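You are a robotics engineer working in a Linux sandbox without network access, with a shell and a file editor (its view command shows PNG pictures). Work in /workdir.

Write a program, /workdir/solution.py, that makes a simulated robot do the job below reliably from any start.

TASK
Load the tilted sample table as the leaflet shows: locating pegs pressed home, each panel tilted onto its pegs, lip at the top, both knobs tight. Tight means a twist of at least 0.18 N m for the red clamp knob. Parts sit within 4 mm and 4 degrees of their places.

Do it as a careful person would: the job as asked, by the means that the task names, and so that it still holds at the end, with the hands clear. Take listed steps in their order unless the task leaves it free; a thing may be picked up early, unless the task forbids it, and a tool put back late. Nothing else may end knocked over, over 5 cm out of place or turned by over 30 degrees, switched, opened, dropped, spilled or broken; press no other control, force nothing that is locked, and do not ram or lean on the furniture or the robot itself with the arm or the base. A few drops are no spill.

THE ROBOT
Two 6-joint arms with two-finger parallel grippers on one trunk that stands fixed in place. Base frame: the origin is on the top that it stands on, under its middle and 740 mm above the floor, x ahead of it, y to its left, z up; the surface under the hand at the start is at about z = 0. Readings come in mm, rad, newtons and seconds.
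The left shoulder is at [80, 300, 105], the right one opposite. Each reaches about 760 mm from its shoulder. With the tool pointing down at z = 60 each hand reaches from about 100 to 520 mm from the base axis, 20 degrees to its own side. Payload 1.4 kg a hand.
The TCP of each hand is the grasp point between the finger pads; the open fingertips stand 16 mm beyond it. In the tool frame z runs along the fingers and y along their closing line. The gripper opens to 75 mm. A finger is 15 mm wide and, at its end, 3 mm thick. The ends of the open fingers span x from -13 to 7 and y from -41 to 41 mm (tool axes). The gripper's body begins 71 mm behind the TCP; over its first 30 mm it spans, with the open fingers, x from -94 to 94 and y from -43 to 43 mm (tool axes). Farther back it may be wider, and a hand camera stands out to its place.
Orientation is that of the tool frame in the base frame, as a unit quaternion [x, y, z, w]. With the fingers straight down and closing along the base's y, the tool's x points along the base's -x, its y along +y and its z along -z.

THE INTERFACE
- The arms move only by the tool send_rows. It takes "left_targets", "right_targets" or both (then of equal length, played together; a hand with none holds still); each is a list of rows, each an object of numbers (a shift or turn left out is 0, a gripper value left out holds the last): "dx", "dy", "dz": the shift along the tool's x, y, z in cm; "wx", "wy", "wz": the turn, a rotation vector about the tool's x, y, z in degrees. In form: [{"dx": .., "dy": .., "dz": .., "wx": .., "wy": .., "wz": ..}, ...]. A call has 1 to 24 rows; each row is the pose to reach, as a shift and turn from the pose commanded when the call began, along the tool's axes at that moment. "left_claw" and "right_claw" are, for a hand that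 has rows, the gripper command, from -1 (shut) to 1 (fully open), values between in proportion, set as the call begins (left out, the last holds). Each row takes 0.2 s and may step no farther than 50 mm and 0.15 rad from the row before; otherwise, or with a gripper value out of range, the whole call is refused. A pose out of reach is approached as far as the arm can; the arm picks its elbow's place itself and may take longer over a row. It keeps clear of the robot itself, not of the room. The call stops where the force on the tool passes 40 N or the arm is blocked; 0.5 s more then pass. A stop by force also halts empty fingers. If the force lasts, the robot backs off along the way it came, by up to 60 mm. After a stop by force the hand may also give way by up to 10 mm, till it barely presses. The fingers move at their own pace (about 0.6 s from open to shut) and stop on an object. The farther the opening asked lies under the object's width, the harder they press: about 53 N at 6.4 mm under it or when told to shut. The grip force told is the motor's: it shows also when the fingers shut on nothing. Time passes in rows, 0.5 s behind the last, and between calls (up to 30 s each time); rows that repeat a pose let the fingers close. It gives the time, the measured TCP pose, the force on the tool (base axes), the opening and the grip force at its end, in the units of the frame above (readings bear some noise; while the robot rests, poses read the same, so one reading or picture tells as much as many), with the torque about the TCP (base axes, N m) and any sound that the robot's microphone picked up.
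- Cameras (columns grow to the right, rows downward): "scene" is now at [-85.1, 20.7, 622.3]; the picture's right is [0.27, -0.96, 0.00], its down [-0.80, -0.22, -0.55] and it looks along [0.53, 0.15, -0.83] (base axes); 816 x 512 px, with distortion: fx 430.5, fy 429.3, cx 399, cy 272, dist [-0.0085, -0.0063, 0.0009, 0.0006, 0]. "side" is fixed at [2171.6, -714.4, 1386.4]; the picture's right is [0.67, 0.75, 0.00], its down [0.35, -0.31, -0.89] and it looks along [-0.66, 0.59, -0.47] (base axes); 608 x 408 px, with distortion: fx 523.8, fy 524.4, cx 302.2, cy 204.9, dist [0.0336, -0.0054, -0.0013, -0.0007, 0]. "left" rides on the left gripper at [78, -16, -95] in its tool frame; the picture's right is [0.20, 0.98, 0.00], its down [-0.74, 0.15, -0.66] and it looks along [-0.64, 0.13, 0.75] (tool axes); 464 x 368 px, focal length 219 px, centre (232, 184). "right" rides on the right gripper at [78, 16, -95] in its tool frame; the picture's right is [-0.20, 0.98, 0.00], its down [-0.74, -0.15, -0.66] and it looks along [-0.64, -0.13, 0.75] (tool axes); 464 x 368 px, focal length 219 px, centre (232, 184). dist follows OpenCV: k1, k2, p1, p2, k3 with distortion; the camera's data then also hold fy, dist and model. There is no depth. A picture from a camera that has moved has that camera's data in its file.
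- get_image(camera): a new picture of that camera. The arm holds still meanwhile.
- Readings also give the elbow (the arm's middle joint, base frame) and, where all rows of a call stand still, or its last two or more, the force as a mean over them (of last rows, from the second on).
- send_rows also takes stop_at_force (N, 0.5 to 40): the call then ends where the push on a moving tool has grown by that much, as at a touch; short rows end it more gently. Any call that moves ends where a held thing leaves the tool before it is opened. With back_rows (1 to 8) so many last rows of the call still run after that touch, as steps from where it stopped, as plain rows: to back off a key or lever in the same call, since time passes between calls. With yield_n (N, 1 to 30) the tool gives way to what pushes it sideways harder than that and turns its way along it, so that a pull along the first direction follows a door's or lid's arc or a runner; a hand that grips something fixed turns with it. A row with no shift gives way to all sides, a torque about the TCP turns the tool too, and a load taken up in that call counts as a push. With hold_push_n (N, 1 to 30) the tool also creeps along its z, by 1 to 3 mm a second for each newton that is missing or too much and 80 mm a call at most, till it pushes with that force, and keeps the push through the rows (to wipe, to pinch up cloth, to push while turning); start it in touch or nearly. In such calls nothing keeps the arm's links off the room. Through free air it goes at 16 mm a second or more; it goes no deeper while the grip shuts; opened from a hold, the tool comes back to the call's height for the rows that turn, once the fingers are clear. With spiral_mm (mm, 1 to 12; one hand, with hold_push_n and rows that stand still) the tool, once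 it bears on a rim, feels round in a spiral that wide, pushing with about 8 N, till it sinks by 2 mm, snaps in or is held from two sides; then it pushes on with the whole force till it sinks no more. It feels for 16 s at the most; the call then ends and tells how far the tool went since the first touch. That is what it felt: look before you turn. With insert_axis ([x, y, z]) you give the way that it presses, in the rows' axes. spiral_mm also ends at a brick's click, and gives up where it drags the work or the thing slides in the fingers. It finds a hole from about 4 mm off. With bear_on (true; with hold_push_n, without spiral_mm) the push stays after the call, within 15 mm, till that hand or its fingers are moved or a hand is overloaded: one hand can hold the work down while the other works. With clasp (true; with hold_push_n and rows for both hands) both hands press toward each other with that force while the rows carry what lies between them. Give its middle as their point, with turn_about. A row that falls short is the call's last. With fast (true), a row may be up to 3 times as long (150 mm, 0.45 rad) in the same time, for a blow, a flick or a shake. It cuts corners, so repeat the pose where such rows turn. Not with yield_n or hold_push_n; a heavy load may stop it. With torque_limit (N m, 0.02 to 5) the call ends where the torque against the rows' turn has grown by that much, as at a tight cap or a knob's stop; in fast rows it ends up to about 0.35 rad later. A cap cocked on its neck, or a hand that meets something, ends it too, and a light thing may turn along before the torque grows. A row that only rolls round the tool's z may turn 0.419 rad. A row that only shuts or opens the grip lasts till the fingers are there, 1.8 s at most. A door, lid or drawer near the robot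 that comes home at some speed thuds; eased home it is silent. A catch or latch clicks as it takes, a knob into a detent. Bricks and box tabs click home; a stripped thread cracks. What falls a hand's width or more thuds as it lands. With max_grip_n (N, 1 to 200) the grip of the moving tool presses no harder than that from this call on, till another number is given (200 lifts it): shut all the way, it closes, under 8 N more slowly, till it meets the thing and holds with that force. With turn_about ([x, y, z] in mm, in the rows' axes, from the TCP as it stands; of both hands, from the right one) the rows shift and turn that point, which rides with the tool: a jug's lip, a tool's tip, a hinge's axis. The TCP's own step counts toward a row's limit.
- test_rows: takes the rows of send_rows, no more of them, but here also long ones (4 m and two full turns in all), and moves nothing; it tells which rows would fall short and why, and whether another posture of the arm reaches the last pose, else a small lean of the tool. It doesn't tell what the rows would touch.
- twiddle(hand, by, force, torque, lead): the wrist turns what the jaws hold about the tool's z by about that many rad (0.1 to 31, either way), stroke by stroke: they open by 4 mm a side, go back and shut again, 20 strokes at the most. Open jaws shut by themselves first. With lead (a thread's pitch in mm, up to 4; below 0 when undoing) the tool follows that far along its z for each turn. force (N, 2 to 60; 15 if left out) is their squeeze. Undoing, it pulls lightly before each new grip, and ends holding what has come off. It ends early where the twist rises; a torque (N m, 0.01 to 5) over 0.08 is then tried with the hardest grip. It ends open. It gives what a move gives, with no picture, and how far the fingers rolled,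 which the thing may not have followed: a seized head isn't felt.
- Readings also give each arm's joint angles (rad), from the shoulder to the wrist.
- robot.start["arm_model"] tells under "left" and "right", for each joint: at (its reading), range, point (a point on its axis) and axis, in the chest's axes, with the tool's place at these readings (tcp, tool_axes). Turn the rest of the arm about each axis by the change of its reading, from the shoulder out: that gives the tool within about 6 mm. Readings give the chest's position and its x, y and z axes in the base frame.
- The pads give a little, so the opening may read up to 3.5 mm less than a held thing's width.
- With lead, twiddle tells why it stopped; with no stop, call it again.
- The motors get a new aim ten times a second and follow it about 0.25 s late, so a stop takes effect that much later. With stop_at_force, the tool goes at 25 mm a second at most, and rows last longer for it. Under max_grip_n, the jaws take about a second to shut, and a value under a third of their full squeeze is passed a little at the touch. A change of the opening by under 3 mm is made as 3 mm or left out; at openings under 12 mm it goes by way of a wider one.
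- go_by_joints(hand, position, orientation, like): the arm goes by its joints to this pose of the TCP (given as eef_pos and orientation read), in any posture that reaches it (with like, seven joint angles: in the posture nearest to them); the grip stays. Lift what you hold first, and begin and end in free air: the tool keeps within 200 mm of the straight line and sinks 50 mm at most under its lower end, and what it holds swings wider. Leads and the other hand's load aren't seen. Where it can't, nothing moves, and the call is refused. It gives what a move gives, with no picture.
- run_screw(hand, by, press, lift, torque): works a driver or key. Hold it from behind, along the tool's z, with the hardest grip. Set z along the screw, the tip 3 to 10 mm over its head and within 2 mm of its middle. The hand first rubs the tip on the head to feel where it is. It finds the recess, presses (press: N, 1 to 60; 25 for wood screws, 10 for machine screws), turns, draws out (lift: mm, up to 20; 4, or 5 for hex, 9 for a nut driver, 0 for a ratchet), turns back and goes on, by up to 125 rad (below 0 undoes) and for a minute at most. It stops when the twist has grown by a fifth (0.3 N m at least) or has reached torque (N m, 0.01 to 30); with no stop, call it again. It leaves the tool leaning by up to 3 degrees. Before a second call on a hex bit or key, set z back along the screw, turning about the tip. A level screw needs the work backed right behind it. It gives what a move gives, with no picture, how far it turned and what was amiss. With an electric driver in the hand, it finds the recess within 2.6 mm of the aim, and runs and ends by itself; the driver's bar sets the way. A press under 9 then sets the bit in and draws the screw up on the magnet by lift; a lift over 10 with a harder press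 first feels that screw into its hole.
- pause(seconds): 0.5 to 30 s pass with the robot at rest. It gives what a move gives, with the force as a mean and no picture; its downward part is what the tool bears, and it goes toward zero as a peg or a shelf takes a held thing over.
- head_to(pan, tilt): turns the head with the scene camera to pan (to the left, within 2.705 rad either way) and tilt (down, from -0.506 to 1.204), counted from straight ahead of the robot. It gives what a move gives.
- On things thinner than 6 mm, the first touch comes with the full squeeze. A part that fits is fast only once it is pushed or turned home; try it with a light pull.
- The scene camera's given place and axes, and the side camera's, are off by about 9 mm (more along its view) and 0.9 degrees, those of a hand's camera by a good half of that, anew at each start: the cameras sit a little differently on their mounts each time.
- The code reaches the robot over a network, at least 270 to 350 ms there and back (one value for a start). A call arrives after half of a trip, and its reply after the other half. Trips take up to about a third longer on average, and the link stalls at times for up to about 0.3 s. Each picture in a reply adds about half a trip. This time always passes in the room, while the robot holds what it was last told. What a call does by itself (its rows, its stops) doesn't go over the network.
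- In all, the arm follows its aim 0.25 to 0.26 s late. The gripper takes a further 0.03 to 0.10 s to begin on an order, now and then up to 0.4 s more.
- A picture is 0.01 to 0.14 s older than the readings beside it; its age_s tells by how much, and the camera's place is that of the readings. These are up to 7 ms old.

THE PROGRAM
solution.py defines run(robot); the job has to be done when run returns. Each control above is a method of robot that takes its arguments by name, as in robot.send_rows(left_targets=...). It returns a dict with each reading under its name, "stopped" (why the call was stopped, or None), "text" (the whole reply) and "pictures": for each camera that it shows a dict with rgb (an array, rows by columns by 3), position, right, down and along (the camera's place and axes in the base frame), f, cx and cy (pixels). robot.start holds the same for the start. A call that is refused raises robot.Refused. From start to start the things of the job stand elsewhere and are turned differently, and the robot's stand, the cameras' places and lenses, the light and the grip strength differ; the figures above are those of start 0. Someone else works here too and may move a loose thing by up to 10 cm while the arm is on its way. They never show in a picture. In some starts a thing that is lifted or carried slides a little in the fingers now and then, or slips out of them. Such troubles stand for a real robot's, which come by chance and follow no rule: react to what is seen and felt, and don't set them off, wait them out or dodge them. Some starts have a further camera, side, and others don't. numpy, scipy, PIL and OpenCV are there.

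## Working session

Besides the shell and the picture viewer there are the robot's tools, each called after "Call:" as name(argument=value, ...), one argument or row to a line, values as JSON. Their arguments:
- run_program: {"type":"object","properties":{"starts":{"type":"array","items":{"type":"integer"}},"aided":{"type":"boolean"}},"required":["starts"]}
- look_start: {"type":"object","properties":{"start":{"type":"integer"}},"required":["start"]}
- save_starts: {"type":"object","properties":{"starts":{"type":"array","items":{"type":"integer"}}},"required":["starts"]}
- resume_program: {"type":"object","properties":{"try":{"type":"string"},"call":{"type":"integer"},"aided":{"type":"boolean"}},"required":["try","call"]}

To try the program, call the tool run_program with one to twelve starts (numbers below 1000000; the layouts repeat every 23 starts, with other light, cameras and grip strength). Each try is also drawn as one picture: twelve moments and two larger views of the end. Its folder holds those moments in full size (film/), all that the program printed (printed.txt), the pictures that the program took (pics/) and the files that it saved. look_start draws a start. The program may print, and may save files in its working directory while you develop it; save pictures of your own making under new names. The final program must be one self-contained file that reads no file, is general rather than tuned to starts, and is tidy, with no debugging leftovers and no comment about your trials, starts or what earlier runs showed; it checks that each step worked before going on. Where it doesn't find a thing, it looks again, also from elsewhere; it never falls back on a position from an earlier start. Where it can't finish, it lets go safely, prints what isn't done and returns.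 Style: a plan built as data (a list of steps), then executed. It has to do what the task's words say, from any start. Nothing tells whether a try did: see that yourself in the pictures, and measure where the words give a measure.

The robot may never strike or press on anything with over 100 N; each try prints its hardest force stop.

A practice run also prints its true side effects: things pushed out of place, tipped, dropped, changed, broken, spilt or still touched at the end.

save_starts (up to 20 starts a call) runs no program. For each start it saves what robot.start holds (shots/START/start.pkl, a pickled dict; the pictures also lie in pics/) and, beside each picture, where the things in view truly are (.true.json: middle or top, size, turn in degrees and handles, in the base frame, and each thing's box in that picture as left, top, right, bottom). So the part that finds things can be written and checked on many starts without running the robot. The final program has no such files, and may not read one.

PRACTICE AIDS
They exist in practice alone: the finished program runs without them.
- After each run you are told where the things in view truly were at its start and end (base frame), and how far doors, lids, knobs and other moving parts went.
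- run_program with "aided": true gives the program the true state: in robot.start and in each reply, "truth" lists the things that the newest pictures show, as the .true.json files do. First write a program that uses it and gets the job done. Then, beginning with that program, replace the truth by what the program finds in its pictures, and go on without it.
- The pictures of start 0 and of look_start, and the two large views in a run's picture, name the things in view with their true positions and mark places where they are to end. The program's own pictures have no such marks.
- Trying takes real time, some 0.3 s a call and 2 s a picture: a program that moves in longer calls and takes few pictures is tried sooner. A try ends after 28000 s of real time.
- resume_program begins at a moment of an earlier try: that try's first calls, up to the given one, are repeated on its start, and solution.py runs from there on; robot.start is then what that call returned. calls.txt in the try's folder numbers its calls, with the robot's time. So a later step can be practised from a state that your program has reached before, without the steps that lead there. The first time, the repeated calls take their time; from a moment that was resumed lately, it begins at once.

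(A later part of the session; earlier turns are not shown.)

```bash
cd /workdir && cat src/g_jobs.py src/h_plan.py
```

```text
# ---------------------------------------------------------------- the steps of the job

def table_from(view):
    """The table's pose as a close view shows it, with the pegs that are in it as further marks."""
    cell = view.arm.cell
    pegs = [thing for thing in cell.loaded.values() if thing.kind == 'peg']
    for thing in cell.loaded.values():
        if thing not in pegs:
            view.hide(thing, cell.table())

    def edges(eye):
        bare = table_edges(eye)
        for peg in pegs:
            bare = bare.only(norm(bare.points - place(peg.pose), axis=-1) > HEAD_RADIUS)
        return Edges.join([bare] + [contour(carry(peg.pose, HEAD_BODY), 0, 16)(eye) for peg in pegs])

    fits = [view.fit(edges, cell.table(), [3, 3, 3, 0.01, 0.01, 0.01], reaches) for reaches in ((5, 3, 2, 2), (12, 9, 6, 4, 3, 2, 2))]
    fit = max(fits, key=lambda fit: fit.support)
    print('table', fit.agreeing, round(fit.share, 2), to_vector(inv(cell.table()) @ fit.pose)[:3].round(1), end=' ')
    return fit.pose if fit.agreeing >= 12 and fit.share > 0.6 else cell.table()


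def seatings(table, seat, in_hand, rolls=AROUND):
    """The ways that bring a held round thing down the table's normal to its seat."""
    return (table @ seat @ turn(Z, rolls))[:, None] @ shift(z=[50, 18, 0]) @ inv(in_hand)


def aim_at(arm, seat, rolls=AROUND):
    """Bring a held round thing before its seat and look at both; gives the pose that it is to have."""
    cell, thing = arm.cell, arm.held
    park(cell.other(arm))
    ways = seatings(cell.table(), seat, thing.pose, rolls)
    best = cheapest(rate(arm, ways, 0, ['table'], opening=arm.width() + 24), f'no way to the seat of the {thing.kind}')
    arm.go(ways[best, 0])
    check_hold(arm)
    view = View(arm)
    refit_held(arm, view)
    return table_from(view) @ seat @ turn(Z, rolls[best])


def over_home(arm, home):
    """Where a held thing is, seen from its home."""
    return carry(inv(home), place(arm.pose() @ arm.held.pose))


def bear_down(arm, home, forces, turned=np.eye(4)):
    """Push a held thing toward its home with one force after the other, keeping it square or turned as told."""
    in_hand, (x, y, z) = arm.held.pose, over_home(arm, home)
    square = arm.solve(home @ shift(x, y, z) @ turned @ inv(in_hand))
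    square -= arm.misreading(square, arm.heading)
    return arm.send(square + arm.strain(np.outer(forces, -home[:3, Z]), place(in_hand)), learn=0)


TAPS = np.vstack([np.zeros((4, 3)), circle(1.5, count=5), circle(2.8, count=7)])[:, :2]


def taps(arm, home, entry):
    """Set a held thing down again and again around its seat; gives the height at which it comes to bear."""
    drift = np.zeros(2)
    for k, offset in enumerate(TAPS):
        over, under = (home @ shift(*offset - drift, entry + z) @ inv(arm.held.pose) for z in (10, -8))
        arm.line(over, learn=0)
        arm.line(under, pace=0.13, learn=0)
        drift += 0.3 * (over_home(arm, home)[:2] - offset)
        print(f'{k}:', *over_home(arm, home).round(1), end=' ')
        bear_down(arm, home, [6, 9, 9])
        check_hold(arm)
        print('>', over_home(arm, home)[Z].round(1), end='; ')
        yield over_home(arm, home)[Z]


ROCKING = turn(Z, AROUND[::4]) @ turn(X, 0.045) @ turn(Z, -AROUND[::4])
PRESSES = [([12, 18, 18, 18], np.eye(4)), ([19, 25, 25, 25], np.eye(4)), ([26, 32, 32, 32], np.eye(4)),
           ([26] * len(ROCKING), ROCKING), ([26, 32, 32, 32], np.eye(4))]


def press_home(arm, home):
    """Push ever harder on a peg in its hole, and rock it where it jams; tells whether it went home."""
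    for forces, turned in PRESSES:
        heard = bear_down(arm, home, forces, turned).get('heard', '')
        print(forces[-1], over_home(arm, home).round(1), heard, end=' ')
        if 'snap' in heard:
            break
    bear_down(arm, home, [forces[-1] / 2, 0, 0])
    print(arm.hand, over_home(arm, home).round(1))
    return 'snap' in heard or over_home(arm, home)[Z] < -2


def press_peg(arm, name, seat):
    for _ in range(2):
        home = aim_at(arm, seat)
        if any(height < PIN - 5.5 for height in taps(arm, home, PIN)) and press_home(arm, home):
            let_go(arm, 44)
            arm.cell.loaded[name] = Thing('peg', seat)
            return
        arm.line(home @ shift(z=45) @ inv(arm.held.pose), learn=0)
    raise Setback(f'{name} did not go home')


def easiest(options):
    """Of several (arm, thing, grasp), the one that is simplest to carry out, or None."""
    costs = [grasp.rate(arm, thing, arm.cell.other(arm)).min() for arm, thing, grasp in options]
    return options[int(np.argmin(costs))] if np.isfinite(costs).any() else None


STEADY_REACH = 560.0    # beyond this an arm sets a pin down too unsteadily


def holder(cell):
    return next((arm for arm in cell.arms if arm.held), None)


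def fetch_peg(cell, able):
    """Get a peg, by its head, into one of the hands that can set it."""
    for _ in range(3):
        pegs = fetchable(cell, 'peg')
        standing, flat = ([peg for peg in pegs if peg.upright() == upright] for upright in (True, False))
        if option := easiest([(arm, peg, PEG_BY_HEAD) for arm in able for peg in standing]):
            return take(*option)
        if option := easiest([(cell.other(arm), peg, PEG_BY_PIN) for arm in able for peg in flat]):
            take(*option)
            return hand_over(option[0])
        option = (easiest([(arm, peg, PEG_BY_SIDE) for arm in cell.arms for peg in flat])
                  or easiest([(arm, peg, PEG_TO_LAY) for arm in cell.arms for peg in standing])
                  or easiest([(arm, peg, PEG_IN_A_CORNER) for arm in cell.arms for peg in flat]))
        if not option:
            break
        take(*option)
        put_down(option[0], option[0] if cell.other(option[0]) in able else cell.other(option[0]), PEG_BY_PIN)
    raise Setback('no peg can be taken')


def set_peg(cell, hole):
    """Fetch a locating peg and press it home in a hole, counted from the left."""
    seat = shift(HOLES[hole - 1])
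    ways = seatings(cell.table(), seat, inv(PEG_BY_HEAD.ways[0, 2]))
    fetch_peg(cell, [arm for arm in cell.arms if np.isfinite(rate(arm, ways, 0, ['table', cell.other(arm)]).min())
                     and norm((place(cell.table() @ seat) - foot(arm.hand))[:2]) < STEADY_REACH])
    press_peg(holder(cell), f'peg {hole}', seat)


LOWER_EDGE = shift(0, -PANEL[Y], -SHEET)


def raised(up, out, tilt):
    """A panel's pose, seen from its home, with the lower edge up the slope and out from the plate."""
    return LOWER_EDGE @ shift(0, up, out) @ turn(X, np.asarray(tilt) * DEG) @ inv(LOWER_EDGE)


LAYING = raised([26, 16, 14, -7, -6], [42, 12, -3, -3, -2], [12, 12, 12, 12, -1.5])


def panel_seat(kind):
    return shift(SLOT_PITCH * (PANELS.index(kind) - 1), HEAD_RADIUS + PANEL[Y], SHEET)


def off_home(home, pose):
    """How a panel's lower edge lies off its home: a shift in mm and a turn in degrees."""
    return to_vector(inv(home @ LOWER_EDGE) @ pose @ LOWER_EDGE) / [1, 1, 1, DEG, DEG, DEG]


def tilt_in(arm, seat):
    """Stand a held panel on its pegs and tilt it onto the plate; tells whether it lies in its slot."""
    panel, view = arm.held, View(arm)
    check_hold(arm, view)
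    way = table_from(view) @ seat @ LAYING @ inv(panel.pose)
    for goal, within in zip(way, (3, 1.5)):
        arm.line(goal, pace=0.3)
        arm.settle(goal, within, depth=0.3, about=panel.pose @ LOWER_EDGE, lever=60)
        print(off_home(arm.cell.table() @ seat, arm.pose() @ panel.pose).round(1), end=' ')
    for goal in way[2:]:
        arm.line(goal, pace=0.2, learn=0)
    view = View(arm)
    shows = refit_held(arm, view)
    off = off_home(table_from(view) @ seat, view.tool() @ panel.pose)
    print('flat', off.round(1))
    return shows and np.all(np.abs(off) < [4.5, 4, 4, 3, 3, 3])


def stays_put(arm, seat):
    """Let a panel go in its slot and look at it; where it lies amiss, lift it out again."""
    in_hand, panel = arm.held.pose, let_go(arm, 32, 50)
    arm.grip(FULL_OPENING)
    view = View(arm)
    fit = fit_panel(view, panel.pose, view.free, [4, 4, 4, 0.04, 0.04, 0.04])
    view.hide(Thing(panel.kind, fit.pose), np.eye(4))
    home = table_from(view) @ seat
    print('final', fit.agreeing, round(fit.share, 2), off_home(home, fit.pose).round(1))
    if fit.share < 0.6 or np.all(np.abs(off_home(home, fit.pose)) < [3.8, 3.5, 3.5, 2.5, 2.5, 2.5]):
        return True
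    close_in(arm, through(fit.pose[None] @ inv(in_hand))[0], PANEL_BY_LIP.opening)
    panel.pose, arm.held, arm.held_width = in_hand, panel, arm.grip(0)
    return False


def lay_panel(arm):
    cell, panel = arm.cell, arm.held
    seat = panel_seat(panel.kind)
    park(cell.other(arm))
    arm.go(cell.table() @ seat @ LAYING[0] @ inv(panel.pose))
    for _ in range(4):
        if tilt_in(arm, seat) and stays_put(arm, seat):
            cell.loaded[panel.kind] = Thing(panel.kind, seat)
            return
        for pose in LAYING[1::-1]:
            arm.line(cell.table() @ seat @ pose @ inv(panel.pose), pace=0.3, learn=0)
    raise Setback(f'the {panel.kind} panel does not go into its slot')


def load_panel(cell, kind):
    """Fetch a panel by its lip and tilt it onto its pegs, by way of the bench where no one arm can do both."""
    ways = (cell.table() @ panel_seat(kind) @ np.array([*LAYING[:2], np.eye(4)]))[None] @ PANEL_BY_LIP.square[:, None]
    grasps = {arm: replace(PANEL_BY_LIP, cost=rate(arm, ways, PANEL_BY_LIP.cost, [cell.other(arm)], 5, True, opening=24))
              for arm in cell.arms}
    for _ in range(3):
        panel = fetchable(cell, kind)[0]
        if option := easiest([(arm, panel, grasp) for arm, grasp in grasps.items()]):
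            take_panel(*option)
            return lay_panel(option[0])
        option = easiest([(arm, panel, PANEL_BY_LIP) for arm in cell.arms])
        if not option:
            break
        taker = min(cell.arms, key=lambda arm: np.mean(np.minimum(grasps[arm].cost, 10)))
        take_panel(*option)
        put_down(option[0], taker, grasps[taker])
    raise Setback(f'the {kind} panel cannot be taken')


KNOB_IN_HAND = inv(KNOB_BY_CAP.ways[0, 2])
THREAD, PITCH = 7.5, 1.2         # how far a knob runs down its stud, and how far in one turn
TIGHT = 0.3                      # the twist to be felt, in N m, with a margin over the 0.18 asked for
ROLL_STIFFNESS = 8.5             # of the whole arm, in N m per rad
BRISKLY = {'pace': 2.2, 'fast': True}


def knob_seat(stud):
    """Where a knob sits when its thread has just caught."""
    return shift(*STUDS[stud - 1], SHEET + THREAD)


def stroke(arm, stud):
    """The rolls about a stud, in clockwise order, through which an arm can turn a knob in one go."""
    cell = arm.cell
    ways = seatings(cell.table(), knob_seat(stud), KNOB_IN_HAND)
    wrist = SIDE[arm.hand] * np.nan_to_num(arm.solve(ways[:, 2])[:, 5], nan=np.pi)
    costs = rate(arm, ways, 0, ['table', f'knob {stud}', cell.other(arm)], thorough=True, opening=56)
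    order = np.argsort(wrist)
    runs = [list(run) for free, run in itertools.groupby(order, lambda k: costs[k] < 1.5 and abs(wrist[k]) < 1.3) if free]
    return np.unwrap(AROUND[max(runs, key=len, default=[])])


def catches(arm, home):
    """Give a knob that bears on its stud a part of a turn; tells whether the thread then holds it against a light pull."""
    bear_down(arm, home, np.full(9, 7), turn(Z, np.maximum(-0.08 * np.arange(1, 10), -0.64)))
    low = over_home(arm, home)
    arm.line(home @ shift(*low + [0, 0, 13]) @ turn(Z, -0.64) @ inv(arm.held.pose), pace=0.3, learn=0)
    print('rise', (over_home(arm, home) - low)[Z].round(1), end='; ')
    check_hold(arm)
    return over_home(arm, home)[Z] - low[Z] < 7


def thread_on(arm, stud):
    rolls = stroke(arm, stud)
    for _ in range(2):
        home = aim_at(arm, knob_seat(stud), rolls[len(rolls) // 2 - 3:][:2])
        if any(catches(arm, home) for _ in taps(arm, home, 0)):
            arm.line(home @ turn(Z, -0.64) @ inv(arm.held.pose), pace=0.3, learn=0)
            let_go(arm, 50)
            arm.cell.loaded[f'knob {stud}'] = Thing('knob', knob_seat(stud))
            return
        arm.line(home @ shift(z=45) @ inv(arm.held.pose), learn=0)
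    raise Setback('the knob does not catch on its stud')


def start_knob(cell, stud):
    """Fetch a knob and start it on a stud, counted from the left."""
    spans = {arm: len(stroke(arm, stud)) for arm in cell.arms}
    able = [arm for arm in cell.arms if spans[arm] >= max(7, max(spans.values()) - 3)]
    for _ in range(3):
        knobs = fetchable(cell, 'knob')
        if option := easiest([(arm, knob, KNOB_BY_CAP) for arm in able for knob in knobs]):
            take(*option)
            return thread_on(option[0], stud)
        option = easiest([(arm, knob, KNOB_TO_MOVE) for arm in cell.arms for knob in knobs])
        if not option or not able:
            break
        take(*option)
        put_down(option[0], option[0] if option[0] in able else able[0], KNOB_BY_CAP)
    raise Setback('no knob can be taken')


def twist(arm, goal):
    """The twist that the fingers bear at the end of a stroke, from the motors' torque and from how far the tool trails."""
    pose = arm.pose()
    told = -np.dot(arm.read('moment'), pose[:3, Z]) - 0.08
    trailed = ROLL_STIFFNESS * (to_vector(inv(pose) @ goal)[5] - 0.007)
    print(f'({told:.2f} {trailed:.2f})' if told + trailed > 0.15 else '.', end=' ')
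    return (told + 2 * trailed) / 3


def turn_knob(arm, poses, squeeze):
    """One stroke through tool poses; gives the twist at its end, or None where it was cut short."""
    arm.settle(poses[0], 2.5)
    if abs(arm.grip(0, squeeze) - KNOB_BY_CAP.width) > 3.5:
        raise Setback('the fingers missed the knob')
    reply = arm.follow(arm.solve(poses[1:]), learn=0, **(BRISKLY if len(poses) > 4 else {'pace': 0.5}))
    felt = None if reply['stopped'] else twist(arm, poses[-1])
    arm.grip(44)
    return felt


def tighten_knob(cell, stud):
    """Run a knob down stroke by stroke. The squeeze is so light that the fingers slip on it once it is tight."""
    knob = cell.loaded[f'knob {stud}']
    arm = max(cell.arms, key=lambda arm: len(stroke(arm, stud)) - norm(place(arm.pose() - cell.table() @ knob.pose)) / 60)
    rolls = stroke(arm, stud)
    at = len(rolls) // 2
    park(cell.other(arm))
    arm.go(seatings(cell.table(), knob.pose, KNOB_IN_HAND, rolls)[at, 0], FULL_OPENING)
    table = table_from(View(arm))
    close_in(arm, seatings(table, knob.pose, KNOB_IN_HAND, rolls)[at], 44)
    squeeze, resists = 25, False
    for _ in range(60):
        poses = seatings(table, knob.pose, KNOB_IN_HAND, rolls)[:, 2]
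        first, last = (len(rolls) // 2 - 2, len(rolls) // 2 + 1) if resists else (0, len(rolls) - 1)
        at = np.argmin(norm(poses[:, :3, X] - arm.pose()[:3, X], axis=-1))
        arm.must(arm.follow(arm.solve(poses[np.linspace(at, first, abs(at - first) + 1).astype(int)]), **BRISKLY))
        felt = turn_knob(arm, poses[first:last + 1], squeeze)
        if resists and felt is not None and felt > TIGHT:
            print('tight', squeeze, knob.pose[Z, 3].round(1))
            return arm.line(arm.pose() @ shift(z=-50))
        squeeze += 8 * (resists and felt is not None and felt > 0.12)
        resists = felt is None or felt > 0.12
        knob.pose[Z, 3] = max(knob.pose[Z, 3] - PITCH * (rolls[first] - rolls[last]) / (2 * np.pi), SHEET)
    raise Setback('the knob does not get tight')


# ---------------------------------------------------------------- the plan

@dataclass
class Step:
    title: str
    action: object
    arguments: tuple = ()


PLAN = [
    Step('study the table with the left hand', study_table, ('left',)),
    Step('survey the left of the bench', survey, ('left',)),
    Step('study the table with the right hand', study_table, ('right',)),
    Step('survey the right of the bench', survey, ('right',)),
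    Step('find all parts', take_stock),
    *[Step(f'press peg {hole} home', set_peg, (hole,)) for hole in (6, 5, 4, 3, 2, 1)],
    *[Step(f'tilt the {kind} panel onto its pegs', load_panel, (kind,)) for kind in PANELS],
    Step('start the left knob', start_knob, (1,)),
    Step('tighten the left knob', tighten_knob, (1,)),
    Step('start the right knob', start_knob, (2,)),
    Step('tighten the right knob', tighten_knob, (2,)),
]
TRIES = 8


def back_off(arm):
    """Draw an arm back from whatever it is close to."""
    if not arm.held and arm.width() < 44:
        arm.grip(44)
    if arm.clearance(arm.joints()).min() < 15:
        ways = np.array([arm.pose() @ shift(z=-40), shift(z=40) @ arm.pose()])
        joints = arm.solve(ways)
        gaps = np.where(arm.leeway(joints) > 0, arm.clearance(np.nan_to_num(joints)), -np.inf)
        arm.line(ways[np.argmax(gaps + [10, 0])], pace=0.3)


def free_hands(cell):
    """Get both arms clear and lay down what they hold."""
    for action in (back_off, lambda arm: arm.held and put_down(arm)):
        for arm in cell.arms:
            try:
                action(arm)
            except (Setback, cell.robot.Refused) as trouble:
                print(f'While freeing the {arm.hand} hand: {trouble}.')


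def carry_out(cell, step):
    """Do a step, starting it afresh after a setback; tells whether it got done."""
    for _ in range(TRIES):
        try:
            step.action(cell, *step.arguments)
            return True
        except (Setback, cell.robot.Refused) as trouble:
            print(f'Setback in "{step.title}": {trouble}.')
            free_hands(cell)
            if holder(cell):
                break
    return False


def withdraw(cell):
    for arm in cell.arms:
        park(arm)


def run(robot):
    cell = Cell(robot)
    undone = list(itertools.dropwhile(lambda step: carry_out(cell, step), PLAN))
    carry_out(cell, Step('withdraw the arms', withdraw))
    print('Not done: ' + '; '.join(step.title for step in undone) + '.' if undone else 'The table is loaded.')
```

```bash
cd /workdir && cat dev.py replay.py build.py exp/full.py devtail.py t23.py t22.py tools.py ed.py summ.py
```

```text
"""offline access to the program's names and to logged runs"""
import glob,pickle,sys,os
from tools import *
exec(compile(''.join(open(f).read() for f in sorted(glob.glob('/workdir/src/*.py')))+open('/workdir/devtail.py').read(),'prog','exec'))
class Fake:
    Refused=RuntimeError
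    def __init__(s,start): s.start=start;s.n=0;s.next=None
    def get_image(s,camera): return s.next
def rundir(run):
    a=str(run).split('_');return glob.glob(f'/workdir/runs/{int(a[0]):03d}_start'+(a[1] if len(a)>1 else '*'))[0]
def load(run): return pickle.load(open(rundir(run)+'/log.pkl','rb'))
def cell_of(d,call=None):
    c=_loads(d['end'] if call is None else d['ck'][call][1]);c.robot=Fake(None)
    for a in c.arms:
        if not hasattr(a,'stand'): a.stand=np.zeros(6)
    return c
def entry(d,call): return d['log'][call-d['first']]
def reading_at(d,call):
    while 'time' not in entry(d,call)[2]: call-=1
    return entry(d,call)[2]
def view_of(d,cell,v):
    if isinstance(v,int): v=[w for w in d['views'] if w['call']==v][0]
    arm=getattr(cell,v['hand']);arm.heading=v['heading'];cell.reading=reading_at(d,v['call'])
    cell.robot.next=entry(d,v['call'])[2];cell.robot.n=v['call'];w=View(arm);_VIEWS.clear();w.raw=cell.robot.next['pictures'][v['hand']]['rgb'];w.truth=cell.robot.next.get('truth');return w
def dots(view,pts,s=2,col=(255,0,0),im=None,mask=False):
    if im is None:
        im=view.raw.copy()
        if mask: im[view.free==0]//=2
        im=up(im,s)
    pts=np.asarray(pts,float).reshape(-1,3);seen=carry(inv(view.camera()),pts)
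    for p in (view.flatten(seen[seen[:,2]>10])+.5)*s-.5:
        if abs(p).max()<5000: cv2.circle(im,(int(round(p[0])),int(round(p[1]))),0 if s<2 else 1,col,-1)
    return im
def recal(d,n=17):
    """the logged study of the table, done again with the present code"""
    c=cell_of(d)
    vs=[view_of(d,c,v) for v in d['views'][:n]]
    fits=[v.fit(table_edges,c.table(),[30]*3+[.1]*3,(5,3,2,2)) for v in vs]
    S_=[(v.arm,Sighting.of(v,f)) for v,f in zip(vs,fits) if f.share>.7 and f.agreeing>=70]
    for a in c.arms: a.sightings=[s for b,s in S_ if b is a]
    c.misfits=calibrate(c);return c
def truth_pose(t):
    M=shift(*t['centre'])@turn(2,t['yaw']*DEG)
    return M
def true_table(c): return shift(332+50*round((c.table_place[0]-332)/50),50*round(c.table_place[1]/50),63.5)@turn(Z,-np.pi/2)@turn(X,47*DEG)
"""replay(run, upto): the run's own program on its logged replies, stopping before call upto+1; gives (namespace, cell, traceback frames)"""
import pickle,glob,sys,numpy as np
class Halt(BaseException): pass
def replay(run,upto,start=None,source=None):
    a=str(run).split('_');folder=glob.glob(f'/workdir/runs/{int(a[0]):03d}_start'+(a[1] if len(a)>1 else '*'))[0]
    d=pickle.load(open(folder+'/log.pkl','rb'));ns={'__name__':'prog'}
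    import types;m=types.ModuleType('prog');sys.modules['prog']=m;ns=m.__dict__
    exec(compile(source or open(folder+'/solution.py').read(),'prog','exec'),ns)
    ck=max(k for k in d['ck'] if k<=upto) if start is None else start
    class R:
        class Refused(Exception): pass
        n=ck
        def __getattr__(s,name):
            def g(**kw):
                if s.n>=upto: s.last=(name,kw);raise Halt()
                s.n+=1;e=d['log'][s.n-d['first']];assert e[0]==name,(s.n,e[0],name);return e[2]
            return g
    cell=ns['_loads'](d['ck'][ck][1]);cell.robot=R();ns['_ECHO']=False
    try: ns['experiment'](cell)
    except Halt:
        tb=sys.exc_info()[2];fr=[]
        while tb: fr.append(tb.tb_frame);tb=tb.tb_next
        return ns,cell,{f.f_code.co_name:f.f_locals for f in fr}
"""build.py final | build.py EXPERIMENT.py [RUN CALL]"""
import sys,glob,pickle
src=''.join(open(f).read() for f in sorted(glob.glob('/workdir/src/*.py')))
if sys.argv[1]=='final':
    open('/workdir/solution.py','w').write(src.rstrip()+'\n')
else:
    res='None'
    if len(sys.argv)>2:
        d=pickle.load(open((glob.glob(f'/workdir/runs/{sys.argv[2]}/log.pkl') or glob.glob(f'/workdir/runs/{sys.argv[2]}*/log.pkl'))[0],'rb'));n=int(sys.argv[3])
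        res=repr((n,d['ck'][n][1] if n in d['ck'] else d['end']))
    open('/workdir/solution.py','w').write(src+open('/workdir/devtail.py').read()+'\n'+open(sys.argv[1]).read()+f'\n_RESUME = {res}\n')
def experiment(cell):
    first = getattr(cell, 'step', 0)
    if not hasattr(cell, 'lost_at'): cell.lost_at = (300, 0); first = 14
    for k, step in list(enumerate(PLAN))[first:]:
        cell.step = k; mark(cell, step.title)
        if k == 5: print(cell.table_place, cell.leaflet_front, [(t.kind[:3], t.middle().round().tolist()) for t in cell.things])
        if not carry_out(cell, step):
            print('NOT DONE', step.title); break
    else: print('ALL DONE', cell.reading['time'])
    carry_out(cell, Step('withdraw', withdraw))
    print('setbacks:', [l[11:].strip()[:70] for l in _OUT if l.startswith(('Setback', 'While'))], 'NOT DONE' if any('NOT DONE' in l for l in _OUT) else 'DONE')

# ================= development harness (not part of the final program)
import pickle as _pk, traceback as _tb, time as _time
np.set_printoptions(suppress=True, precision=2, linewidth=200)
class _Rec:
    def __init__(s, robot, n=0):
        s.r = robot; s.start = robot.start; s.log = [('start', {}, robot.start)]; s.Refused = robot.Refused; s.n = n; s.truth = {}
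    def __getattr__(s, name):
        f = getattr(s.r, name)
        def g(**kw):
            try: r = f(**kw)
            except s.Refused as e: print('REFUSED', s.n, e); raise
            s.n += 1; s.log.append((name, kw, r)); return r
        return g
_VIEWS = []
_vinit = View.__init__
def _vi(self, arm, *a, **k):
    _vinit(self, arm, *a, **k); self.call = arm.cell.robot.n; _VIEWS.append(self)
View.__init__ = _vi
def _freeze(cell):
    r = cell.robot; cell.robot = None
    rd = cell.reading; cell.reading = {k: v for k, v in rd.items() if k != 'pictures'}
    try: return _dumps(cell)
    finally: cell.robot = r; cell.reading = rd
def _pack(o, memo):
    if id(o) in memo: return ('ref', memo[id(o)])
    if type(o).__name__ in globals() and globals()[type(o).__name__] is type(o) and type(o).__module__ == Cell.__module__:
        memo[id(o)] = len(memo)
        return ('obj', type(o).__name__, {k: _pack(v, memo) for k, v in o.__dict__.items()})
    if isinstance(o, (list, tuple)): return (type(o).__name__, [_pack(v, memo) for v in o])
    if isinstance(o, dict): return ('dict', {k: _pack(v, memo) for k, v in o.items()})
    return ('val', o)
def _unpack(p, memo):
    if p[0] == 'ref': return memo[p[1]]
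    if p[0] == 'obj':
        o = object.__new__(globals()[p[1]]); memo.append(o)
        for k, v in p[2].items(): o.__dict__[k] = _unpack(v, memo)
        return o
    if p[0] == 'list': return [_unpack(v, memo) for v in p[1]]
    if p[0] == 'tuple': return tuple(_unpack(v, memo) for v in p[1])
    if p[0] == 'dict': return {k: _unpack(v, memo) for k, v in p[1].items()}
    return p[1]
def _dumps(o): return _pk.dumps(_pack(o, {}))
def _loads(b): return _unpack(_pk.loads(b), [])
_CK = {}; _T0 = _time.time()
def mark(cell, tag):
    _CK[cell.robot.n] = (tag, _freeze(cell)); print(f'--- {tag} call {cell.robot.n} t {cell.reading["time"]} real {_time.time() - _T0:.0f}')
def _finish(rec, cell):
    views = [dict(call=v.call, hand=v.arm.hand, read=v.read, heading=v.heading, opening=v.opening) for v in _VIEWS]
    _pk.dump(dict(log=rec.log, ck=_CK, views=views, end=_freeze(cell) if cell else None, first=rec.n - len(rec.log) + 1), open('log.pkl', 'wb'))
_OUT = []
_print = print
def print(*a, end='\n'):
    _OUT.append(' '.join(map(str, a)) + end)
    if _ECHO: _print(*a, end=end)
_ECHO = True
def run(robot):
    global _ECHO
    _ECHO = False
    t0 = _time.process_time(); cell = None
    rec = _Rec(robot, _RESUME[0] if _RESUME else 0)
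    try:
        if _RESUME:
            cell = _loads(_RESUME[1]); cell.robot = rec
        else:
            cell = Cell(rec)
        experiment(cell)
    except Exception:
        print(_tb.format_exc()[-1500:])
    _finish(rec, cell)
    open('out.txt', 'w').write(''.join(_OUT))
    _print(''.join(_OUT[-1:])[-_TAIL:])
    _print('calls', rec.n, 'pictures', len(_VIEWS), 'cpu', round(_time.process_time() - t0, 1))
_TAIL = 400
from dev import *
A_=[]
for f in sorted(glob.glob('runs/043_*')):
    run='43_'+f.split('start')[1];d=load(run);c=cell_of(d)
    ks=[k for k,v in sorted(d['ck'].items())]
    for hand,(a,b) in (('left',ks[0:2]),('right',ks[2:4])):
        vs=[view_of(d,c,v) for v in d['views'] if a<v['call']<=b]
        v=vs[-1];v.rgb=np.mean([w.rgb for w in vs],0);A_.append((run,hand,v))
def lines(p,h):
    back=[(p[0],0,12),(p[1],0,-25)]
    front=[(p[2],p[3],14),(p[4],p[5],p[6]),(p[7],p[8],-30)]
    out=[]
    for s in (-1,1):
        P=lambda q:np.array([q[0],s*(h+q[1]),q[2]])
        for a,b,n in ((back[1],back[0],14),(front[0],front[1],8),(front[1],front[2],12)):
            out.append(Edges.line(*(P(a),P(b))[::s],n,1))
    out+=[Edges.line(*[(p[9],s*(h+o),p[10]) for o in (0.3,2.7)][::s],2,1) for s in (-1,1)]
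    return Edges.join(out)
p0=np.array([-9,-45,6,3.5,8,9,-6,12,24,5.5,15.5])
if __name__=='__main__':
    from scipy.optimize import least_squares
    v=[x[2] for x in A_ if x[0]=='43_24'][0];T=v.tool();px=lambda a:(np.array(a)+[200,520]+.5)/4-.5
    obs=[(-1,0,(474,100)),(-1,0,(347,680)),(1,0,(946,185)),(1,0,(910,630)),(-1,1,(448,50)),(-1,1,(358,150)),(-1,2,(358,150)),(-1,2,(0,405)),(1,1,(988,142)),(1,1,(1062,262)),(1,2,(1062,262)),(1,2,(1295,520))]
    def res(p):
        back=[(p[0],0,12),(p[1],0,-25)];front=[(p[2],p[3],14),(p[4],p[5],p[6]),(p[7],p[8],-30)];r=[]
        for s,k,u in obs:
            a,b=[v.project(carry(T,[q[0],s*(37.5+q[1]),q[2]])) for q in [back,front[:2],front[1:]][k]]
            w=unit(b-a);e=px(u)-a;r.append(w[0]*e[1]-w[1]*e[0])
        return np.r_[r,(p-p0)/10]
    r=least_squares(res,p0);print(r.x,r.fun[:12]);pickle.dump(r.x,open('fp.pkl','wb'))
    ims=[]
    for run,hand,v in A_[::5]:
        v.raw=v.rgb.astype(np.uint8);ims.append(dots(v,carry(v.tool(),lines(r.x,37.5).points),2)[250:650])
    save('a',montage(ims,2))
from dev import *
H_=pickle.load(open('h1.pkl','rb'))+pickle.load(open('h2.pkl','rb'))
def helds(kind='peg',head=True):
    last=None
    for run,call,hand,fr in H_:
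        c=_loads(fr);c.robot=Fake(None);arm=getattr(c,hand)
        if arm.held.kind!=kind or (arm.held.pose[Z,Z]<-.5)!=head: continue
        if run!=last: d=load(run);last=run
        yield run,call,arm,view_of(d,c,call)
from dev import _loads
if __name__=='__main__':
    ims=[];lab=[]
    for run,call,arm,v in helds():
        pose=v.tool()@arm.held.pose;eye=place(inv(pose)@v.camera())
        u,w=(v.project(carry(v.tool(),[0,0,12]))*3).astype(int)
        im=dots(v,carry(pose,contour(HEAD_BODY)(eye).points),3)
        ims.append(im[w-90:w+90,u-90:u+90]);lab.append(f'{run} {call}{arm.hand[0]}')
    save('a',montage(ims,10,lab))
import pickle,numpy as np,cv2,json
np.set_printoptions(suppress=True,precision=3,linewidth=200)
def S(i): return pickle.load(open(f'/workdir/shots/{i}/start.pkl','rb'))
def save(name,rgb): cv2.imwrite(f'/workdir/v/{name}.png',rgb[...,::-1])
def montage(ims,cols,labels=None):
    h=max(i.shape[0] for i in ims);w=max(i.shape[1] for i in ims)
    rows=(len(ims)+cols-1)//cols
    M=np.zeros((rows*h,cols*w,3),np.uint8)
    for k,im in enumerate(ims):
        im=np.ascontiguousarray(im).copy()
        if im.ndim==2: im=np.dstack([im]*3)
        if labels is not None: cv2.putText(im,str(labels[k]),(4,16),0,0.5,(255,255,0),1)
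        M[k//cols*h:k//cols*h+im.shape[0],k%cols*w:k%cols*w+im.shape[1]]=im
    return M
def up(im,s): return cv2.resize(im,None,fx=s,fy=s,interpolation=cv2.INTER_CUBIC)
def scatter(x,y,xr,yr,col=None,size=(460,330),title=''):
    im=np.full((size[1],size[0],3),255,np.uint8)
    fx=lambda v:int((v-xr[0])/(xr[1]-xr[0])*size[0]);fy=lambda v:int((yr[1]-v)/(yr[1]-yr[0])*size[1])
    def ticks(r):
        st=10**np.floor(np.log10((r[1]-r[0])/3));st*=[1,2,5][int(np.searchsorted([9,18],(r[1]-r[0])/st))];return np.arange(np.ceil(r[0]/st)*st,r[1],st)
    for t in ticks(xr): cv2.line(im,(fx(t),0),(fx(t),size[1]),(215,)*3 if abs(t)>1e-9 else (120,)*3);cv2.putText(im,f'{t:g}',(fx(t),size[1]-3),0,.35,(0,0,0))
    for t in ticks(yr): cv2.line(im,(0,fy(t)),(size[0],fy(t)),(215,)*3 if abs(t)>1e-9 else (120,)*3);cv2.putText(im,f'{t:g}',(2,fy(t)),0,.35,(0,0,0))
    C=[(220,0,0),(0,150,0),(0,0,255),(200,120,0),(150,0,150),(0,0,0)]
    for i in range(len(x)): cv2.circle(im,(fx(x[i]),fy(y[i])),2,C[int(col[i])%6 if col is not None else 0],-1)
    cv2.putText(im,title,(40,14),0,.5,(0,0,0));cv2.rectangle(im,(0,0),(size[0]-1,size[1]-1),(0,0,0));return im
def sub(f,a,b,n=1):
    s=open(f).read();assert s.count(a)>=1,(f,a);open(f,'w').write(s.replace(a,b) if n==0 else s.replace(a,b,n))
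def cut(f,start,end,new):
    s=open(f).read();i=s.index(start);j=len(s) if end is None else s.index(end,i+1);open(f,'w').write(s[:i]+new+s[j:])
A,B,C,DT,D,E,F,G,H=['/workdir/src/'+n+'.py' for n in 'a_geometry b_robot c_camera d_table d_things e_cell f_hands g_jobs h_plan'.split()]
"""summ.py RUN: one line a start"""
import glob,sys,re
for f in sorted(glob.glob(f'/workdir/runs/{int(sys.argv[1]):03d}_*/out.txt'),key=lambda f:int(re.findall(r'start(\d+)',f)[0])):
    s=open(f).read();parts=re.split(r'--- ',s)[1:];o=[]
    for p in parts:
        h=p.split('\n')[0]
        if 'peg' in h[:10]: o.append('p%d'%len(re.findall(r'\d+: ',p))+'h'*p.count('handover')+'r'*p.count('put '))
        elif 'tilt' in h: o.append('P%d'%p.count('flat')+'r'*p.count('put '))
        elif 'start the' in h: o.append('k%d'%p.count('rise')+'r'*p.count('put '))
        elif 'tighten' in h: o.append('t'+(re.findall(r'tight (\d+)',p) or ['?'])[0])
    print(f.split('/')[3],' '.join(o),'| slip?',s.count('SLIP?'),'|',re.findall(r'real (\d+)',s)[-1],re.findall(r'ALL DONE \d+|NOT DONE.*',s))
    for l in re.findall(r'(?:Setback in|While|REFUSED|Traceback|\w*Error).*',s): print('     ',l[:170])
```

```bash
cd /workdir && export OMP_NUM_THREADS=1 && time python3 t23.py && python3 summ.py 43
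```

```text
[ -4.7  -31.37   9.28   0.12   8.56   5.89 -14.63   9.46  11.38   5.5   15.5 ] [-1.52  0.82 -1.1   0.37 -0.14 -0.04 -0.26 -0.05 -0.16 -0.27  0.   -0.06]
043_start13 p3 p1 p1h p2h p2h p2hr P1 P1 P1 k2r t25 k2 t25 | slip? 0 | 1247 ['ALL DONE 1208']
      Setback in "press peg 1 home": the peg is not where it was seen.
043_start15 p3 p1 p3h p6h p5h p4hr P1 P4 | slip? 1 | 791 ['NOT DONE tilt the black panel onto its pegs', 'NOT DONE']
      Setback in "tilt the black panel onto its pegs": the black panel does not go into its slot.
      While freeing the right hand: no free spot for the black.
043_start17 p2 p3h p3h p1h p7hr p2hr P1 P1 P1 k1r t25 k2r t25 | slip? 2 | 1533 ['ALL DONE 1479']
      Setback in "start the right knob": the knob is not where it was seen.
043_start18 p1 p1 p2 p3 p1h p2hr P1 P1 P1 k1r t25 k1r t25 | slip? 1 | 1214 ['ALL DONE 1207']
      Setback in "press peg 1 home": the right arm was stopped: out of reach.
      Setback in "press peg 1 home": the right arm was stopped: out of reach.
      Setback in "tilt the black panel onto its pegs": the black is not where it was seen.
043_start20 p6 p6 p1h p3hr p3hr p3hr P1 P4 | slip? 1 | 909 ['NOT DONE tilt the black panel onto its pegs', 'NOT DONE']
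      Setback in "press peg 4 home": the peg is not where it was seen.
      Setback in "tilt the black panel onto its pegs": the black panel does not go into its slot.
      While freeing the right hand: no free spot for the black.
043_start21 p2 p1 p2h p4hr p6hr p2hr P1 P1 P1 k1r t25 k2 t25 | slip? 2 | 1317 ['ALL DONE 1275']
043_start24 p1 p1 p1 p3h p3hr p6hr P1 P1r P1 k1r t25 k4r t25 | slip? 0 | 1404 ['ALL DONE 1292']
      Setback in "tilt the black panel onto its pegs": the right hand cannot get at the black.
      Setback in "start the right knob": the knob is not where it was seen.
043_start27 p1 p1h p33hhr p1h p0hhhhhhhrrrrrrr | slip? 4 | 847 ['NOT DONE press peg 2 home', 'NOT DONE']
      Setback in "press peg 4 home": peg 4 did not go home.
      Setback in "press peg 2 home": the peg is not where it was seen.
      Setback in "press peg 2 home": the fingers were held up on their way in.
      Setback in "press peg 2 home": the fingers were held up on their way in.
      Setback in "press peg 2 home": the fingers were held up on their way in.
      Setback in "press peg 2 home": the fingers were held up on their way in.
      Setback in "press peg 2 home": the fingers were held up on their way in.
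      Setback in "press peg 2 home": the fingers were held up on their way in.
      Setback in "press peg 2 home": the fingers were held up on their way in.
043_start29 p1 p1h p7h p3h p4hr p3hr P1 P1 P1 k1r t25 k1r t25 | slip? 1 | 1445 ['ALL DONE 1369']
      Setback in "start the left knob": the fingers missed the knob.
      Setback in "start the left knob": the knob is not where it was seen.
043_start31 p1h p2hr p1hr p0 | slip? 0 | 791 ['NOT DONE press peg 3 home', 'NOT DONE']
      Setback in "press peg 5 home": the right arm was stopped: stopped in row 7 (right hand): the held thing left the tool; the commanded pose is now the measured one.
      While freeing the right hand: the peg slipped from the right hand.
      Setback in "press peg 5 home": the peg is not where it was seen.
      Setback in "press peg 3 home": the right hand cannot get at the peg.
      Setback in "press peg 3 home": the right hand cannot get at the peg.
      Setback in "press peg 3 home": the peg is not where it was seen.
      Setback in "press peg 3 home": the peg is not where it was seen.
      Setback in "press peg 3 home": the peg is not where it was seen.
      Setback in "press peg 3 home": the right hand cannot get at the peg.
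      Setback in "press peg 3 home": the peg is not where it was seen.
      Setback in "press peg 3 home": the peg is not where it was seen.
043_start32 p3 p3 p1h p1h p4hr p2hr P1 P1 P1 k2r t25 k1r t25 | slip? 1 | 1451 ['ALL DONE 1338']
      Setback in "start the right knob": the knob is not where it was seen.
      Setback in "start the right knob": the knob slipped from the right hand.
043_start35 p4 p1 p1 p2hr p2hrr p3hr P1 P1 P1r k2r t25 k0 | slip? 2 | 1368 ['NOT DONE start the right knob', 'NOT DONE']
      Setback in "press peg 2 home": the left hand cannot get at the peg.
      Setback in "start the right knob": no knob can be taken.
      Setback in "start the right knob": no knob can be taken.
      Setback in "start the right knob": no knob can be taken.
      Setback in "start the right knob": no knob can be taken.
      Setback in "start the right knob": no knob can be taken.
      Setback in "start the right knob": no knob can be taken.
      Setback in "start the right knob": no knob can be taken.
      Setback in "start the right knob": no knob can be taken.
real	0m2.315s
user	0m1.940s
sys	0m0.275s
```

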